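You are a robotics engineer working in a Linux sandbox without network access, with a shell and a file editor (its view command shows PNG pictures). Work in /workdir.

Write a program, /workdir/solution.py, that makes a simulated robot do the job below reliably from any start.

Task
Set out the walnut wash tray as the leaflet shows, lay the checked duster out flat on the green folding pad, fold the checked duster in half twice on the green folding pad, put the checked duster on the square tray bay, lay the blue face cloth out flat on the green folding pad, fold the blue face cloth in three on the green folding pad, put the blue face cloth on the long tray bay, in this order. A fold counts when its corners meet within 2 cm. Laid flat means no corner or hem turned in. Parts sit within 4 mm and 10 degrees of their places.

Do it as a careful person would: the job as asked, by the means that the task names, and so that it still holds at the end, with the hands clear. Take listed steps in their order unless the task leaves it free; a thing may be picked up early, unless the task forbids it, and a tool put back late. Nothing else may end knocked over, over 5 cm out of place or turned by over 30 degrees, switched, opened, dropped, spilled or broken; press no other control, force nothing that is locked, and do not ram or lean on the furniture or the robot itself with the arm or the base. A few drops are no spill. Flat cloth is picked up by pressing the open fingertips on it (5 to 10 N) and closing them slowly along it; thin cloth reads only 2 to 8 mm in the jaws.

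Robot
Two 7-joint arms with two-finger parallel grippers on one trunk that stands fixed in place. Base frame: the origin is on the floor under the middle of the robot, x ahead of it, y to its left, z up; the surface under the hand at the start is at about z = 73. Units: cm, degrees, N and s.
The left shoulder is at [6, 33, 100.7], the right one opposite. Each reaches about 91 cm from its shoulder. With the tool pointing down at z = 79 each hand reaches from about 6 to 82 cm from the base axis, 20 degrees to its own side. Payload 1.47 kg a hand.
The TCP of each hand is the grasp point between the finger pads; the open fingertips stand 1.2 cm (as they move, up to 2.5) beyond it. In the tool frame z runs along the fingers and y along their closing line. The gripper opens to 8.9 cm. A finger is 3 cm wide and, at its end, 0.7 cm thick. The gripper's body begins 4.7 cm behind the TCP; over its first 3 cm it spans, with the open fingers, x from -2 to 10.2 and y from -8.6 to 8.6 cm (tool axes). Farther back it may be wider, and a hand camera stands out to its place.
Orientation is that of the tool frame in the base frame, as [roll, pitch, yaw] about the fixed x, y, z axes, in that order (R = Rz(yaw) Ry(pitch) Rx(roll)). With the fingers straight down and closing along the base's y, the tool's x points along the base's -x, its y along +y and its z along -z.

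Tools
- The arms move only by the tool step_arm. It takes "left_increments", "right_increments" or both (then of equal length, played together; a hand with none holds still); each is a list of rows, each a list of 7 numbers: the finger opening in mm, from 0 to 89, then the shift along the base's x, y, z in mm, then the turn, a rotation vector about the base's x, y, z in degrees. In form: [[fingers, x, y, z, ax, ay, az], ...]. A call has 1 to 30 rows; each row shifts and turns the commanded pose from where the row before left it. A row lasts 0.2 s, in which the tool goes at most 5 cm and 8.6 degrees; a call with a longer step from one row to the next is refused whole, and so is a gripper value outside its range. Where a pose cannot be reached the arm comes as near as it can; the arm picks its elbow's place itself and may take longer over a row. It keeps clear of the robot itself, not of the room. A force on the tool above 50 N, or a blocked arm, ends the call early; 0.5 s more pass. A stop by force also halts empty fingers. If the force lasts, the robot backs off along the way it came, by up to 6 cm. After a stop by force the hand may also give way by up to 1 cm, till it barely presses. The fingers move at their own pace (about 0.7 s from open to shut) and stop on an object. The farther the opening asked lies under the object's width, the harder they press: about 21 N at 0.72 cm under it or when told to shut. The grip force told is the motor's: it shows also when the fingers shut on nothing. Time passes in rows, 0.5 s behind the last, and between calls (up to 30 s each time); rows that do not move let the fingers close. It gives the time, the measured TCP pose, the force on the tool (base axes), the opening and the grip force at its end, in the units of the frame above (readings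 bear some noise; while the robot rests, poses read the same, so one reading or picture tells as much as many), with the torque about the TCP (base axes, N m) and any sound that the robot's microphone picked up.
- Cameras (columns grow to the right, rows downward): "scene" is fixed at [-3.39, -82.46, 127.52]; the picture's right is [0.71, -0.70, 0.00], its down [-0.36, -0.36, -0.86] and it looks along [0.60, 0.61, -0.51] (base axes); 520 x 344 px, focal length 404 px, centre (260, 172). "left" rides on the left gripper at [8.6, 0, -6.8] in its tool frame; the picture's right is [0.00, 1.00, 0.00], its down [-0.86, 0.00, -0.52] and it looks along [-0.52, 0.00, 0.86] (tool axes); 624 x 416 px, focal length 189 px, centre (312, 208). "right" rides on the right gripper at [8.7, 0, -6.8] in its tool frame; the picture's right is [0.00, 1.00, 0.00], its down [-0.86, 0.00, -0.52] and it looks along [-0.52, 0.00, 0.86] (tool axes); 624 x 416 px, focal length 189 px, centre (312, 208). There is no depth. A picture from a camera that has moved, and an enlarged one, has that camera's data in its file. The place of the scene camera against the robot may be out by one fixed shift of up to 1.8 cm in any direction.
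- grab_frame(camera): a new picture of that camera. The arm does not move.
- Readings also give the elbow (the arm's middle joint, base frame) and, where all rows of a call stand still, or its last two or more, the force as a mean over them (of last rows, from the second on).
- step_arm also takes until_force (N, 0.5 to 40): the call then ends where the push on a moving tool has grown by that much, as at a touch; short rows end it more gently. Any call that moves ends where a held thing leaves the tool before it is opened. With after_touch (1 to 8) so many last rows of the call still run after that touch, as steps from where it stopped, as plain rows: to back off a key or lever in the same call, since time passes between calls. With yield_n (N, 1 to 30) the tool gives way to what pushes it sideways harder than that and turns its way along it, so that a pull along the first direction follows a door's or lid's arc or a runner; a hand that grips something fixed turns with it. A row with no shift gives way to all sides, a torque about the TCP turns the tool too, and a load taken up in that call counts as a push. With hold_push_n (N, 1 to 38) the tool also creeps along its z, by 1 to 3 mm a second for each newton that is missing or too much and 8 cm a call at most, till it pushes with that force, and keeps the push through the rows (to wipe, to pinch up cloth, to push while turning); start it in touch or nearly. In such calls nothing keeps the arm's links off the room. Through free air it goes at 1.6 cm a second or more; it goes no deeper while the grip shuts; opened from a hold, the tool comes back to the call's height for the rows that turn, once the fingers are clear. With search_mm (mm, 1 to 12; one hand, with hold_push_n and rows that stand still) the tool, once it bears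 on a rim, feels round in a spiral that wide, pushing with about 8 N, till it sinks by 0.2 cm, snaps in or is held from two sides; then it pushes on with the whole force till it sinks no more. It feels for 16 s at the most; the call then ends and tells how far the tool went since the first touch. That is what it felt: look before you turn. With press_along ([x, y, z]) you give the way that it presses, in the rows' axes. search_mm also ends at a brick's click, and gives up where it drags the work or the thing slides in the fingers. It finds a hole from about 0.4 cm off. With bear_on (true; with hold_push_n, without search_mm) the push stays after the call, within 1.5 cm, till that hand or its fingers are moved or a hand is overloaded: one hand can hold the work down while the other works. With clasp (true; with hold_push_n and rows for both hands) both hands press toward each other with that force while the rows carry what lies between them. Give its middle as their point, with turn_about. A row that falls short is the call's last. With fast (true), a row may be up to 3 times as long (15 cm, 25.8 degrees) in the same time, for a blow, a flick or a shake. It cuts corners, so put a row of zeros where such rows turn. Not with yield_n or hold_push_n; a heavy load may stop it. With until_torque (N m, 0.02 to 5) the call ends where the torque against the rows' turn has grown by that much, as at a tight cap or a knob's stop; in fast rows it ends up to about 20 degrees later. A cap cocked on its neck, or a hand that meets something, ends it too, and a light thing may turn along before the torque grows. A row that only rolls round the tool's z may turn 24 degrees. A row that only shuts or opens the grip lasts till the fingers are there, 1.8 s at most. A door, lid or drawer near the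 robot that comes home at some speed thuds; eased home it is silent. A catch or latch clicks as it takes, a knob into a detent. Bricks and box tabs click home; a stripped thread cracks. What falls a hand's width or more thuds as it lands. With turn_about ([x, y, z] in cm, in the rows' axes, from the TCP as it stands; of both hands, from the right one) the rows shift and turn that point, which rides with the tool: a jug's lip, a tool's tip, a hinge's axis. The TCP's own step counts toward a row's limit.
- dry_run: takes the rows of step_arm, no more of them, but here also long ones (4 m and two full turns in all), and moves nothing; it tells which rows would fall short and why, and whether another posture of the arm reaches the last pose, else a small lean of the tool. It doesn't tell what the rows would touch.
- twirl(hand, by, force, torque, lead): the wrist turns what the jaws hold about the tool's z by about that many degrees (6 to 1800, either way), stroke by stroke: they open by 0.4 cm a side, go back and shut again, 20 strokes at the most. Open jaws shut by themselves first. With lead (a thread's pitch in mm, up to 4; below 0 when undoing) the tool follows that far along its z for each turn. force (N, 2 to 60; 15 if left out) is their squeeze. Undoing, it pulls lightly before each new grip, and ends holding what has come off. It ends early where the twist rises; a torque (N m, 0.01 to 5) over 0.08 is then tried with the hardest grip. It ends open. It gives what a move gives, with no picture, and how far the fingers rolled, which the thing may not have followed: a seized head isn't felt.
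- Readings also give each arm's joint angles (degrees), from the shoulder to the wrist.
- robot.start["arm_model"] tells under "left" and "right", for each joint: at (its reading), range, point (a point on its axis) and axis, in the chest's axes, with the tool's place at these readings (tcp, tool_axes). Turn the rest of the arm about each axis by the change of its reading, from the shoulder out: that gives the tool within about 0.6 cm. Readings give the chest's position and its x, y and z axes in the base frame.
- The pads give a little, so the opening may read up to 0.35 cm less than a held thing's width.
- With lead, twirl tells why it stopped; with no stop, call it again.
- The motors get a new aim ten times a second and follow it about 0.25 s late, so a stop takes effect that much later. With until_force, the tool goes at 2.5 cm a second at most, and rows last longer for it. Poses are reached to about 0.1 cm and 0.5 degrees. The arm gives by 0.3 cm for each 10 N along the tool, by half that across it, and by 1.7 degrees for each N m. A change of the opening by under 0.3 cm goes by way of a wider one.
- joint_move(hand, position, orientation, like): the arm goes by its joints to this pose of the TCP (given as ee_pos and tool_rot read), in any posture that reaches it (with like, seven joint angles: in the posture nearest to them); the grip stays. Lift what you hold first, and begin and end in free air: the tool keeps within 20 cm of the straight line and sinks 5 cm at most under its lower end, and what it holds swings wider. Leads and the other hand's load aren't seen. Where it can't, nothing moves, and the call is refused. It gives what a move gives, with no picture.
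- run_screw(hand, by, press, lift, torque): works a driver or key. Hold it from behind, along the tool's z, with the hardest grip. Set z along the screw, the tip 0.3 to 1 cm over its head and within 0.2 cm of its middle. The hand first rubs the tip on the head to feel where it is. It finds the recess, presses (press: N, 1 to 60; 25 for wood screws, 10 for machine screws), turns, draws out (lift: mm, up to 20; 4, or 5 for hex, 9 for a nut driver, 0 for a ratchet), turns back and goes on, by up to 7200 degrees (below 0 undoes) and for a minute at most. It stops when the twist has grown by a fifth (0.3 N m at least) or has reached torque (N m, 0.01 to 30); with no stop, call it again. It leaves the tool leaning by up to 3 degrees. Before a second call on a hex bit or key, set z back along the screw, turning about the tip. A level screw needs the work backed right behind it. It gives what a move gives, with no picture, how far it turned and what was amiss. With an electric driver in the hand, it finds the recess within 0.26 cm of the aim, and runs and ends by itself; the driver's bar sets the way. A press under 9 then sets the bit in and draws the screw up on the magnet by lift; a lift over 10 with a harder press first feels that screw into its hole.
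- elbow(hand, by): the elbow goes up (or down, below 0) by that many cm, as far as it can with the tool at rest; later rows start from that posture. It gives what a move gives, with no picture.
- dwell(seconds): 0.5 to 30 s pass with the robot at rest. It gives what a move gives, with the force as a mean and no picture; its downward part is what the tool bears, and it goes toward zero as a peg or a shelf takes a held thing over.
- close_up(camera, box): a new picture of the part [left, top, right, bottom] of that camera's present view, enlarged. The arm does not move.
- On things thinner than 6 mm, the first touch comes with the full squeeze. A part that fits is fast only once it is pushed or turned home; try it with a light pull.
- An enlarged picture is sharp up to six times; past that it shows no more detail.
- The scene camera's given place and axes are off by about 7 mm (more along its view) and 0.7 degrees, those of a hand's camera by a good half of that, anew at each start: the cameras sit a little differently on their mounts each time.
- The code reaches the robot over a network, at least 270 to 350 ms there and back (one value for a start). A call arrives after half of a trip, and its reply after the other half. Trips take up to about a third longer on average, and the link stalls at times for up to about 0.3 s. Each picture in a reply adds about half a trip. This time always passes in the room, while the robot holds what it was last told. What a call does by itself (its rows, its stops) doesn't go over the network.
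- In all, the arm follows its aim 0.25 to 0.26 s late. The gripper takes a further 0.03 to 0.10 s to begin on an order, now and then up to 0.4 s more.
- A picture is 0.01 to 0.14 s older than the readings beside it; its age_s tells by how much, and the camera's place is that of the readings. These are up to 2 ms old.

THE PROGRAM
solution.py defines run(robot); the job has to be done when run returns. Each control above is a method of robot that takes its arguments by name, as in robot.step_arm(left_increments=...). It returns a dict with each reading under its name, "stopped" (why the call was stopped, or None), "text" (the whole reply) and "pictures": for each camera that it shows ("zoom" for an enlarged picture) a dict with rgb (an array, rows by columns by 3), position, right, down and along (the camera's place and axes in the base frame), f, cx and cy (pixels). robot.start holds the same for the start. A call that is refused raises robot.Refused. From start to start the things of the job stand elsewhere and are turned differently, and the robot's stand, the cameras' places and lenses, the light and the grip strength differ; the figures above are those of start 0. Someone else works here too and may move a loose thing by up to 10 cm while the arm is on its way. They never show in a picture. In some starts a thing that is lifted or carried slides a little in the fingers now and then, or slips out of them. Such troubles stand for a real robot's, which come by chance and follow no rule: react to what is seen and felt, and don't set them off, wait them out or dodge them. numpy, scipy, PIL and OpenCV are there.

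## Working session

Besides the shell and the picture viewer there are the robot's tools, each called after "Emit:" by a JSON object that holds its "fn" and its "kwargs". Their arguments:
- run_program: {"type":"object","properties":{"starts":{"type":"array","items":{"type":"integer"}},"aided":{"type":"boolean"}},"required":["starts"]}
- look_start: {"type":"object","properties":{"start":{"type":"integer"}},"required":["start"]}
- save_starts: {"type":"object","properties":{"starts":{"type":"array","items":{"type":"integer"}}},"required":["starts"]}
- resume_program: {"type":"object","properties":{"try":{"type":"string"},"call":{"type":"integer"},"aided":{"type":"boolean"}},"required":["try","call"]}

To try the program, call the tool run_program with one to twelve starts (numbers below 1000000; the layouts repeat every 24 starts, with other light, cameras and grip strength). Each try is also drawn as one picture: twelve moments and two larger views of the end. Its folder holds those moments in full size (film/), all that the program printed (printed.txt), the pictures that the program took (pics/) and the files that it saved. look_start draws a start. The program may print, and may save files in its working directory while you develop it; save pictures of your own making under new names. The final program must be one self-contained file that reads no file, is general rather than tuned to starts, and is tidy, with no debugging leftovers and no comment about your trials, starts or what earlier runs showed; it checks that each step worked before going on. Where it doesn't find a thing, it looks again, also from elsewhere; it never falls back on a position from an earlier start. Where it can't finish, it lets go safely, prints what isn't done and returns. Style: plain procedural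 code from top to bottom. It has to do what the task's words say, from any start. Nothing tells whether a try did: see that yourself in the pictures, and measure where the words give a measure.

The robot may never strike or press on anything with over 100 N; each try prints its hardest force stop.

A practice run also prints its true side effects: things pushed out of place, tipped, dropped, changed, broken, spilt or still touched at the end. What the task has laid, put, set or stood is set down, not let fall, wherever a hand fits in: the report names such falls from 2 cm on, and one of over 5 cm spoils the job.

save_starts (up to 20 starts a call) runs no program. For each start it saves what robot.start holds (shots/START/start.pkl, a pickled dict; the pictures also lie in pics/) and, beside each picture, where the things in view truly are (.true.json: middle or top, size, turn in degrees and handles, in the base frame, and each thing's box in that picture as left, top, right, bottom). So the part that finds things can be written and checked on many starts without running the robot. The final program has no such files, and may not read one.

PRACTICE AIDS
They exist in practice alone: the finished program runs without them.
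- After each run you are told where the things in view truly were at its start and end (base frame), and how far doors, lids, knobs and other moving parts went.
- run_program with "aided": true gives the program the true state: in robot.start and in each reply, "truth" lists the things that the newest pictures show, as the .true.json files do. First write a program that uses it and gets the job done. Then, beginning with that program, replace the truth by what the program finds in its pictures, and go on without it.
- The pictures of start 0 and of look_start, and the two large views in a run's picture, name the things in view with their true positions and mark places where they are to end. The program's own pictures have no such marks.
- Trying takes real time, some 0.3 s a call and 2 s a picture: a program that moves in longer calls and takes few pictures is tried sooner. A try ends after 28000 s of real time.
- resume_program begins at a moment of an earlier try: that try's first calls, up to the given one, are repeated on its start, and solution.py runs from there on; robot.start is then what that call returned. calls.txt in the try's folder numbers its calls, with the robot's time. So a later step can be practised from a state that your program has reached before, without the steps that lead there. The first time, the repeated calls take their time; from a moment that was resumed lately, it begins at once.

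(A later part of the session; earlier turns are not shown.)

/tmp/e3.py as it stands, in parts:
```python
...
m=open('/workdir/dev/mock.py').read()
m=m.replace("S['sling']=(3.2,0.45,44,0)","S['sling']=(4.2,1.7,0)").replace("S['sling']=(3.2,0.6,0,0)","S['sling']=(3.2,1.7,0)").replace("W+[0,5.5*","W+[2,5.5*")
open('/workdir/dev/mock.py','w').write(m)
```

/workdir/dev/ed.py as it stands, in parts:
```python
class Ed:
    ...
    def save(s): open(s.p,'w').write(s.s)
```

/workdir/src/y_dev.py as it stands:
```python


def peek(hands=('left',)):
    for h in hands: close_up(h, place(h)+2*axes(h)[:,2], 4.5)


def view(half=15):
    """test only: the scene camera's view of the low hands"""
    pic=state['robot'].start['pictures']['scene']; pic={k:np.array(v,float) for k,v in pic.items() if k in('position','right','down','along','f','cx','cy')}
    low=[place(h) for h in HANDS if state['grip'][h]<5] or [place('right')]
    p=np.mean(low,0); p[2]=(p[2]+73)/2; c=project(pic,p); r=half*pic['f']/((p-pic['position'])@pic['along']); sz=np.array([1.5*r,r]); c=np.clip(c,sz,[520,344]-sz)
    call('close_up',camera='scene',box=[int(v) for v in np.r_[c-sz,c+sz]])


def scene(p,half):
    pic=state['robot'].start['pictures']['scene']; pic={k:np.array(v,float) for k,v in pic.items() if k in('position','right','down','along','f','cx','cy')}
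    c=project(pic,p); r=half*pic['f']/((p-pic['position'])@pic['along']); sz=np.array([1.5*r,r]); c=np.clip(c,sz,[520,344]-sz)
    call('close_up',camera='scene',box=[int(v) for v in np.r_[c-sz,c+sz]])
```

Emit:
{"fn": "run_program", "kwargs": {"starts": [480,488,489,491,492,493,494,497,499,500,501,503]}}

```text
start 480: the program ran to its end; ended at 2424 s after 912 calls; force stops 0; side effects: none; picture: runs/028_start480/film.png
truly, at the start (base frame, cm): white soap dish middle [74.2, -0.9, 74.2], turned -75.0 degrees; lilac guest soap middle [70.5, 12.4, 74.2], turned 88.0 degrees; teal tooth mug middle [73.8, -13.5, 77.2], turned -121.0 degrees; green shampoo bottle middle [72.5, -29.0, 76.6], turned -93.0 degrees; orange shower gel bottle middle [74.1, -38.0, 76.6], turned 12.0 degrees; pink lotion bottle middle [71.8, -22.5, 76.6], turned 65.0 degrees; checked duster middle [43.1, 19.0, 74.8]; green folding pad top [50.5, -11.5, 73.3], turned 90.0 degrees; square tray bay top [44.3, -41.2, 73.6], turned 90.0 degrees; blue face cloth middle [63.1, 24.0, 75.3]; long tray bay top [50.5, -56.6, 73.6], turned 90.0 degrees; walnut wash tray middle [50.5, -47.5, 73.9], turned -90.0 degrees
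truly, at the end (base frame, cm): white soap dish middle [62.7, -34.9, 74.8], turned -91.0 degrees; lilac guest soap middle [62.6, -35.0, 76.0], turned 89.0 degrees; teal tooth mug middle [62.7, -44.7, 77.8], turned -122.0 degrees; green shampoo bottle middle [56.5, -32.7, 77.2], turned -91.0 degrees; orange shower gel bottle middle [56.3, -38.9, 77.2], turned -92.0 degrees; pink lotion bottle middle [56.3, -45.0, 77.2], turned -93.0 degrees; checked duster middle [44.2, -38.1, 74.0]; green folding pad top [50.5, -11.5, 73.3], turned 90.0 degrees; square tray bay top [44.4, -38.7, 73.6], turned 89.0 degrees; blue face cloth middle [48.8, -51.4, 74.8]; long tray bay top [50.5, -54.2, 73.6], turned 89.0 degrees; walnut wash tray middle [50.6, -45.1, 73.9], turned -91.0 degrees
Not done: the blue face cloth sticks out of its bay

start 488: the program ran to its end; ended at 1303 s after 517 calls; force stops 0; side effects: none; picture: runs/028_start488/film.png
truly, at the start (base frame, cm): white soap dish middle [68.2, 4.1, 74.2], turned -158.0 degrees; lilac guest soap middle [68.0, 21.8, 74.2], turned 152.0 degrees; teal tooth mug middle [73.0, -12.9, 77.2], turned 51.0 degrees; green shampoo bottle middle [75.9, -27.5, 76.6], turned 88.0 degrees; orange shower gel bottle middle [72.3, -21.7, 76.6], turned -19.0 degrees; pink lotion bottle middle [65.3, -15.7, 76.6], turned -162.0 degrees; checked duster middle [43.5, 33.3, 75.0]; green folding pad top [45.5, 3.5, 73.3], turned 90.0 degrees; square tray bay top [39.3, -26.2, 73.6], turned 90.0 degrees; blue face cloth middle [59.8, 29.3, 74.7]; long tray bay top [45.5, -41.6, 73.6], turned 90.0 degrees; walnut wash tray middle [45.5, -32.5, 73.9], turned -90.0 degrees
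truly, at the end (base frame, cm): white soap dish middle [57.5, -22.2, 74.8], turned -90.0 degrees; lilac guest soap middle [57.6, -22.1, 76.0], turned 91.0 degrees; teal tooth mug middle [57.7, -31.9, 77.8], turned 51.0 degrees; green shampoo bottle middle [51.3, -20.1, 77.2], turned -88.0 degrees; orange shower gel bottle middle [51.4, -26.3, 77.2], turned -86.0 degrees; pink lotion bottle middle [51.2, -32.4, 77.2], turned -89.0 degrees; checked duster middle [39.1, -25.6, 74.1]; green folding pad top [45.5, 3.5, 73.3], turned 90.0 degrees; square tray bay top [39.3, -26.2, 73.6], turned 90.0 degrees; blue face cloth middle [45.7, -41.2, 74.3]; long tray bay top [45.5, -41.6, 73.6], turned 90.0 degrees; walnut wash tray middle [45.5, -32.5, 73.9], turned -90.0 degrees

start 489: the program ran to its end; ended at 1550 s after 591 calls; force stops 0; side effects: none; picture: runs/028_start489/film.png
truly, at the start (base frame, cm): white soap dish middle [64.0, -3.2, 74.2], turned -88.0 degrees; lilac guest soap middle [65.4, 14.7, 74.2], turned -119.0 degrees; teal tooth mug middle [64.0, -14.0, 77.2], turned -90.0 degrees; green shampoo bottle middle [64.8, -28.9, 76.6], turned 1.0 degrees; orange shower gel bottle middle [60.8, -21.3, 76.6], turned -75.0 degrees; pink lotion bottle middle [65.4, -41.3, 76.6], turned 48.0 degrees; checked duster middle [34.4, 17.6, 74.7]; green folding pad top [40.5, -6.5, 73.3], turned 90.0 degrees; square tray bay top [34.3, -36.2, 73.6], turned 90.0 degrees; blue face cloth middle [53.5, 23.2, 75.2]; long tray bay top [40.5, -51.6, 73.6], turned 90.0 degrees; walnut wash tray middle [40.5, -42.5, 73.9], turned -90.0 degrees; wash tray leaflet middle [82.4, -9.2, 86.3], turned -93.0 degrees
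truly, at the end (base frame, cm): white soap dish middle [52.5, -32.2, 74.8], turned -90.0 degrees; lilac guest soap middle [52.4, -32.2, 76.0], turned -90.0 degrees; teal tooth mug middle [52.4, -41.9, 77.8], turned -90.0 degrees; green shampoo bottle middle [46.2, -30.0, 77.2], turned -87.0 degrees; orange shower gel bottle middle [46.3, -36.2, 77.2], turned -89.0 degrees; pink lotion bottle middle [46.2, -42.4, 77.2], turned -89.0 degrees; checked duster middle [34.9, -35.7, 74.4]; green folding pad top [40.5, -6.5, 73.3], turned 90.0 degrees; square tray bay top [34.3, -36.2, 73.6], turned 90.0 degrees; blue face cloth middle [41.1, -51.3, 74.7]; long tray bay top [40.5, -51.6, 73.6], turned 90.0 degrees; walnut wash tray middle [40.5, -42.5, 73.9], turned -90.0 degrees

start 491: the program ran to its end; ended at 2011 s after 776 calls; force stops 0; side effects: none; picture: runs/028_start491/film.png
truly, at the start (base frame, cm): white soap dish middle [65.4, 15.7, 74.2], turned 30.0 degrees; lilac guest soap middle [64.9, 26.6, 74.2], turned -21.0 degrees; teal tooth mug middle [68.0, 0.3, 77.2], turned 16.0 degrees; green shampoo bottle middle [63.5, -16.7, 76.6], turned -123.0 degrees; orange shower gel bottle middle [67.7, -27.8, 76.6], turned 117.0 degrees; pink lotion bottle middle [66.9, -8.4, 76.6], turned 116.0 degrees; checked duster middle [36.3, 31.2, 75.1]; green folding pad top [40.5, 8.5, 73.3], turned 90.0 degrees; square tray bay top [34.3, -21.2, 73.6], turned 90.0 degrees; blue face cloth middle [57.0, 39.1, 75.1]; long tray bay top [40.5, -36.6, 73.6], turned 90.0 degrees; walnut wash tray middle [40.5, -27.5, 73.9], turned -90.0 degrees
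truly, at the end (base frame, cm): white soap dish middle [52.5, -17.1, 74.8], turned 90.0 degrees; lilac guest soap middle [52.5, -17.1, 76.0], turned -90.0 degrees; teal tooth mug middle [52.7, -27.0, 77.8], turned 16.0 degrees; green shampoo bottle middle [46.2, -15.1, 77.2], turned -87.0 degrees; orange shower gel bottle middle [46.3, -21.3, 77.2], turned -92.0 degrees; pink lotion bottle middle [46.3, -27.5, 77.2], turned -89.0 degrees; checked duster middle [34.5, -20.7, 74.0]; green folding pad top [40.5, 8.5, 73.3], turned 90.0 degrees; square tray bay top [34.3, -21.2, 73.6], turned 90.0 degrees; blue face cloth middle [40.9, -36.2, 74.5]; long tray bay top [40.5, -36.6, 73.6], turned 90.0 degrees; walnut wash tray middle [40.5, -27.5, 73.9], turned -90.0 degrees

start 492: the program ran to its end; ended at 1344 s after 516 calls; force stops 0; side effects: none; picture: runs/028_start492/film.png
truly, at the start (base frame, cm): white soap dish middle [76.2, 3.2, 74.2], turned -67.0 degrees; lilac guest soap middle [76.2, 17.0, 74.2], turned 43.0 degrees; teal tooth mug middle [77.1, -10.6, 77.2], turned 40.0 degrees; green shampoo bottle middle [73.1, -41.7, 76.6], turned 14.0 degrees; orange shower gel bottle middle [75.4, -25.6, 76.6], turned -162.0 degrees; pink lotion bottle middle [70.1, -5.6, 76.6], turned 92.0 degrees; checked duster middle [36.3, 26.4, 74.4]; green folding pad top [50.5, -1.5, 73.3], turned 90.0 degrees; square tray bay top [44.3, -31.2, 73.6], turned 90.0 degrees; blue face cloth middle [60.4, 28.7, 75.2]; long tray bay top [50.5, -46.6, 73.6], turned 90.0 degrees; walnut wash tray middle [50.5, -37.5, 73.9], turned -90.0 degrees
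truly, at the end (base frame, cm): white soap dish middle [62.6, -27.1, 74.8], turned -90.0 degrees; lilac guest soap middle [62.7, -27.2, 76.0], turned 90.0 degrees; teal tooth mug middle [62.5, -37.0, 77.8], turned 40.0 degrees; green shampoo bottle middle [56.4, -25.1, 77.2], turned -90.0 degrees; orange shower gel bottle middle [56.3, -31.2, 77.2], turned -93.0 degrees; pink lotion bottle middle [56.4, -37.5, 77.2], turned -91.0 degrees; checked duster middle [44.8, -30.6, 74.1]; green folding pad top [50.5, -1.5, 73.3], turned 90.0 degrees; square tray bay top [44.3, -31.2, 73.6], turned 90.0 degrees; blue face cloth middle [50.5, -46.1, 74.4]; long tray bay top [50.5, -46.6, 73.6], turned 90.0 degrees; walnut wash tray middle [50.5, -37.5, 73.9], turned -90.0 degrees

start 493: the program ran to its end; ended at 1978 s after 728 calls; force stops 0; side effects: none; picture: runs/028_start493/film.png
truly, at the start (base frame, cm): white soap dish middle [76.6, 3.3, 74.2], turned -87.0 degrees; lilac guest soap middle [81.2, 22.6, 74.2], turned 16.0 degrees; teal tooth mug middle [73.5, -8.8, 77.2], turned -159.0 degrees; green shampoo bottle middle [70.9, -20.0, 76.6], turned 19.0 degrees; orange shower gel bottle middle [72.8, -41.6, 76.6], turned -152.0 degrees; pink lotion bottle middle [75.5, -27.1, 76.6], turned -10.0 degrees; checked duster middle [36.3, 26.9, 74.6]; green folding pad top [50.5, -1.5, 73.3], turned 90.0 degrees; square tray bay top [44.3, -31.2, 73.6], turned 90.0 degrees; blue face cloth middle [63.4, 23.8, 74.9]; long tray bay top [50.5, -46.6, 73.6], turned 90.0 degrees; walnut wash tray middle [50.5, -37.5, 73.9], turned -90.0 degrees
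truly, at the end (base frame, cm): white soap dish middle [62.6, -27.1, 74.8], turned -90.0 degrees; lilac guest soap middle [62.6, -26.9, 76.0], turned 90.0 degrees; teal tooth mug middle [62.5, -36.8, 77.8], turned -158.0 degrees; green shampoo bottle middle [56.3, -24.9, 77.2], turned -88.0 degrees; orange shower gel bottle middle [56.4, -31.2, 77.2], turned -90.0 degrees; pink lotion bottle middle [56.2, -37.3, 77.2], turned -86.0 degrees; checked duster middle [44.3, -30.3, 74.1]; green folding pad top [50.5, -1.5, 73.3], turned 90.0 degrees; square tray bay top [44.3, -31.2, 73.6], turned 90.0 degrees; blue face cloth middle [51.0, -45.7, 74.5]; long tray bay top [50.5, -46.6, 73.6], turned 90.0 degrees; walnut wash tray middle [50.5, -37.5, 73.9], turned -90.0 degrees

start 494: the program ran to its end; ended at 1529 s after 581 calls; force stops 0; side effects: none; picture: runs/028_start494/film.png
truly, at the start (base frame, cm): white soap dish middle [74.2, 4.4, 74.2], turned -113.0 degrees; lilac guest soap middle [75.4, 16.3, 74.2], turned 169.0 degrees; teal tooth mug middle [74.2, -10.6, 77.2], turned 7.0 degrees; green shampoo bottle middle [77.3, -26.3, 76.6], turned -173.0 degrees; orange shower gel bottle middle [69.6, -25.8, 76.6], turned -89.0 degrees; pink lotion bottle middle [67.4, 18.5, 76.6], turned -92.0 degrees; checked duster middle [45.5, 18.9, 75.3]; green folding pad top [50.5, -1.5, 73.3], turned 90.0 degrees; square tray bay top [44.3, -31.2, 73.6], turned 90.0 degrees; blue face cloth middle [65.4, 30.6, 74.7]; long tray bay top [50.5, -46.6, 73.6], turned 90.0 degrees; walnut wash tray middle [50.5, -37.5, 73.9], turned -90.0 degrees
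truly, at the end (base frame, cm): white soap dish middle [62.6, -27.1, 74.8], turned -90.0 degrees; lilac guest soap middle [62.7, -26.9, 76.0], turned 90.0 degrees; teal tooth mug middle [62.6, -36.9, 77.8], turned 7.0 degrees; green shampoo bottle middle [56.4, -25.1, 77.2], turned -91.0 degrees; orange shower gel bottle middle [56.3, -31.2, 77.2], turned -89.0 degrees; pink lotion bottle middle [56.3, -37.3, 77.2], turned -88.0 degrees; checked duster middle [44.6, -30.5, 74.1]; green folding pad top [50.5, -1.5, 73.3], turned 90.0 degrees; square tray bay top [44.3, -31.2, 73.6], turned 90.0 degrees; blue face cloth middle [50.3, -46.3, 74.3]; long tray bay top [50.5, -46.6, 73.6], turned 90.0 degrees; walnut wash tray middle [50.5, -37.5, 73.9], turned -90.0 degrees

start 497: the program ran to its end; ended at 2063 s after 762 calls; force stops 0; side effects: none; picture: runs/028_start497/film.png
truly, at the start (base frame, cm): white soap dish middle [69.6, -1.7, 74.2], turned 0.0 degrees; lilac guest soap middle [71.6, 7.9, 74.2], turned -128.0 degrees; teal tooth mug middle [69.8, -14.4, 77.2], turned -2.0 degrees; green shampoo bottle middle [68.1, -32.2, 76.6], turned 118.0 degrees; orange shower gel bottle middle [70.5, -22.8, 76.6], turned -29.0 degrees; pink lotion bottle middle [69.5, -41.0, 76.6], turned 132.0 degrees; checked duster middle [38.2, 17.5, 75.0]; green folding pad top [45.5, -6.5, 73.3], turned 90.0 degrees; square tray bay top [39.3, -36.2, 73.6], turned 90.0 degrees; blue face cloth middle [61.2, 28.8, 74.7]; long tray bay top [45.5, -51.6, 73.6], turned 90.0 degrees; walnut wash tray middle [45.5, -42.5, 73.9], turned -90.0 degrees
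truly, at the end (base frame, cm): white soap dish middle [57.5, -32.0, 74.8], turned -90.0 degrees; lilac guest soap middle [57.4, -31.9, 76.0], turned -90.0 degrees; teal tooth mug middle [57.6, -41.8, 77.8], turned -2.0 degrees; green shampoo bottle middle [51.2, -29.9, 77.2], turned -88.0 degrees; orange shower gel bottle middle [51.2, -36.2, 77.2], turned -89.0 degrees; pink lotion bottle middle [51.4, -42.3, 77.2], turned -89.0 degrees; checked duster middle [39.1, -35.4, 74.2]; green folding pad top [45.5, -6.5, 73.3], turned 90.0 degrees; square tray bay top [39.2, -36.2, 73.6], turned 90.0 degrees; blue face cloth middle [44.5, -50.6, 74.4]; long tray bay top [45.5, -51.6, 73.6], turned 90.0 degrees; walnut wash tray middle [45.5, -42.5, 73.9], turned -90.0 degrees

start 499: the program ran to its end; ended at 1437 s after 565 calls; force stops 1, the hardest at 50 N; side effects: none; picture: runs/028_start499/film.png
truly, at the start (base frame, cm): white soap dish middle [68.2, 0.9, 74.2], turned -165.0 degrees; lilac guest soap middle [67.9, 26.4, 74.2], turned -59.0 degrees; teal tooth mug middle [71.0, 15.2, 77.2], turned -16.0 degrees; green shampoo bottle middle [73.9, -27.3, 76.6], turned 2.0 degrees; orange shower gel bottle middle [72.1, -13.6, 76.6], turned -161.0 degrees; pink lotion bottle middle [65.1, -16.4, 76.6], turned -96.0 degrees; checked duster middle [41.6, 30.8, 74.8]; green folding pad top [45.5, 3.5, 73.3], turned 90.0 degrees; square tray bay top [39.3, -26.2, 73.6], turned 90.0 degrees; blue face cloth middle [59.3, 32.1, 75.1]; long tray bay top [45.5, -41.6, 73.6], turned 90.0 degrees; walnut wash tray middle [45.5, -32.5, 73.9], turned -90.0 degrees
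truly, at the end (base frame, cm): white soap dish middle [57.3, -21.9, 74.8], turned -89.0 degrees; lilac guest soap middle [57.2, -21.8, 76.0], turned -90.0 degrees; teal tooth mug middle [57.4, -31.7, 77.8], turned -17.0 degrees; green shampoo bottle middle [50.9, -19.8, 77.2], turned -90.0 degrees; orange shower gel bottle middle [50.9, -26.0, 77.2], turned -88.0 degrees; pink lotion bottle middle [51.1, -32.2, 77.2], turned -90.0 degrees; checked duster middle [39.1, -25.4, 74.1]; green folding pad top [45.5, 3.5, 73.3], turned 90.0 degrees; square tray bay top [39.0, -26.2, 73.6], turned 91.0 degrees; blue face cloth middle [45.5, -40.5, 74.4]; long tray bay top [45.3, -41.6, 73.6], turned 91.0 degrees; walnut wash tray middle [45.3, -32.5, 73.9], turned -89.0 degrees

start 500: the program ran to its end; ended at 3122 s after 1167 calls; force stops 0; side effects: none; picture: runs/028_start500/film.png
truly, at the start (base frame, cm): white soap dish middle [71.6, -3.2, 74.2], turned -62.0 degrees; lilac guest soap middle [67.7, -26.6, 74.2], turned 172.0 degrees; teal tooth mug middle [67.6, -35.3, 77.2], turned -9.0 degrees; green shampoo bottle middle [75.0, -21.9, 76.6], turned 76.0 degrees; orange shower gel bottle middle [76.7, -36.9, 76.6], turned 15.0 degrees; pink lotion bottle middle [71.8, -15.3, 76.6], turned -51.0 degrees; checked duster middle [35.0, 21.5, 75.1]; green folding pad top [45.5, -6.5, 73.3], turned 90.0 degrees; square tray bay top [39.3, -36.2, 73.6], turned 90.0 degrees; blue face cloth middle [58.4, 18.7, 74.9]; long tray bay top [45.5, -51.6, 73.6], turned 90.0 degrees; walnut wash tray middle [45.5, -42.5, 73.9], turned -90.0 degrees
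truly, at the end (base frame, cm): white soap dish middle [57.6, -32.0, 74.8], turned -90.0 degrees; lilac guest soap middle [57.7, -31.8, 76.0], turned 90.0 degrees; teal tooth mug middle [57.5, -42.0, 77.8], turned -8.0 degrees; green shampoo bottle middle [51.4, -30.1, 77.2], turned -92.0 degrees; orange shower gel bottle middle [51.4, -36.3, 77.2], turned -89.0 degrees; pink lotion bottle middle [51.3, -42.4, 77.2], turned -95.0 degrees; checked duster middle [39.6, -35.4, 74.5]; green folding pad top [45.5, -6.5, 73.3], turned 90.0 degrees; square tray bay top [39.3, -36.2, 73.6], turned 90.0 degrees; blue face cloth middle [44.8, -50.1, 74.7]; long tray bay top [45.5, -51.6, 73.6], turned 90.0 degrees; walnut wash tray middle [45.5, -42.5, 73.9], turned -90.0 degrees

start 501: the program ran to its end; ended at 1763 s after 657 calls; force stops 1, the hardest at 50 N; side effects: none; picture: runs/028_start501/film.png
truly, at the start (base frame, cm): white soap dish middle [66.4, 2.7, 74.2], turned -96.0 degrees; lilac guest soap middle [66.3, 16.1, 74.2], turned 11.0 degrees; teal tooth mug middle [67.4, -12.1, 77.2], turned -107.0 degrees; green shampoo bottle middle [66.7, -27.2, 76.6], turned -109.0 degrees; orange shower gel bottle middle [74.1, -34.6, 76.6], turned 115.0 degrees; pink lotion bottle middle [57.0, 17.1, 76.6], turned 109.0 degrees; checked duster middle [34.2, 27.8, 74.8]; green folding pad top [40.5, -1.5, 73.3], turned 90.0 degrees; square tray bay top [34.3, -31.2, 73.6], turned 90.0 degrees; blue face cloth middle [50.2, 30.7, 75.3]; long tray bay top [40.5, -46.6, 73.6], turned 90.0 degrees; walnut wash tray middle [40.5, -37.5, 73.9], turned -90.0 degrees
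truly, at the end (base frame, cm): white soap dish middle [52.3, -27.1, 74.8], turned -90.0 degrees; lilac guest soap middle [52.2, -27.1, 76.0], turned 90.0 degrees; teal tooth mug middle [52.5, -36.9, 77.8], turned -106.0 degrees; green shampoo bottle middle [46.0, -25.0, 77.2], turned -89.0 degrees; orange shower gel bottle middle [46.0, -31.2, 77.2], turned -86.0 degrees; pink lotion bottle middle [46.0, -37.4, 77.2], turned -84.0 degrees; checked duster middle [34.3, -31.2, 74.2]; green folding pad top [40.5, -1.5, 73.3], turned 90.0 degrees; square tray bay top [34.1, -31.3, 73.6], turned 90.0 degrees; blue face cloth middle [40.5, -46.0, 74.3]; long tray bay top [40.4, -46.6, 73.6], turned 90.0 degrees; walnut wash tray middle [40.3, -37.5, 73.9], turned -90.0 degrees

start 503: the program ran to its end; ended at 1294 s after 519 calls; force stops 0; side effects: none; picture: runs/028_start503/film.png
truly, at the start (base frame, cm): white soap dish middle [62.8, 10.8, 74.2], turned 98.0 degrees; lilac guest soap middle [65.9, 26.6, 74.2], turned 82.0 degrees; teal tooth mug middle [66.6, -7.1, 77.2], turned 63.0 degrees; green shampoo bottle middle [60.3, -31.7, 76.6], turned 21.0 degrees; orange shower gel bottle middle [62.6, -22.1, 76.6], turned 141.0 degrees; pink lotion bottle middle [65.7, -14.1, 76.6], turned -100.0 degrees; checked duster middle [33.2, 27.1, 74.9]; green folding pad top [40.5, -1.5, 73.3], turned 90.0 degrees; square tray bay top [34.3, -31.2, 73.6], turned 90.0 degrees; blue face cloth middle [49.2, 28.0, 75.1]; long tray bay top [40.5, -46.6, 73.6], turned 90.0 degrees; walnut wash tray middle [40.5, -37.5, 73.9], turned -90.0 degrees
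truly, at the end (base frame, cm): white soap dish middle [52.5, -27.0, 74.8], turned 90.0 degrees; lilac guest soap middle [52.6, -26.9, 76.0], turned 90.0 degrees; teal tooth mug middle [52.5, -36.8, 77.8], turned 64.0 degrees; green shampoo bottle middle [46.2, -24.9, 77.2], turned -90.0 degrees; orange shower gel bottle middle [46.3, -31.1, 77.2], turned -89.0 degrees; pink lotion bottle middle [46.3, -37.3, 77.2], turned -91.0 degrees; checked duster middle [34.7, -30.4, 74.1]; green folding pad top [40.5, -1.5, 73.3], turned 90.0 degrees; square tray bay top [34.3, -31.2, 73.6], turned 90.0 degrees; blue face cloth middle [40.5, -45.9, 74.4]; long tray bay top [40.5, -46.6, 73.6], turned 90.0 degrees; walnut wash tray middle [40.5, -37.5, 73.9], turned -90.0 degrees
```

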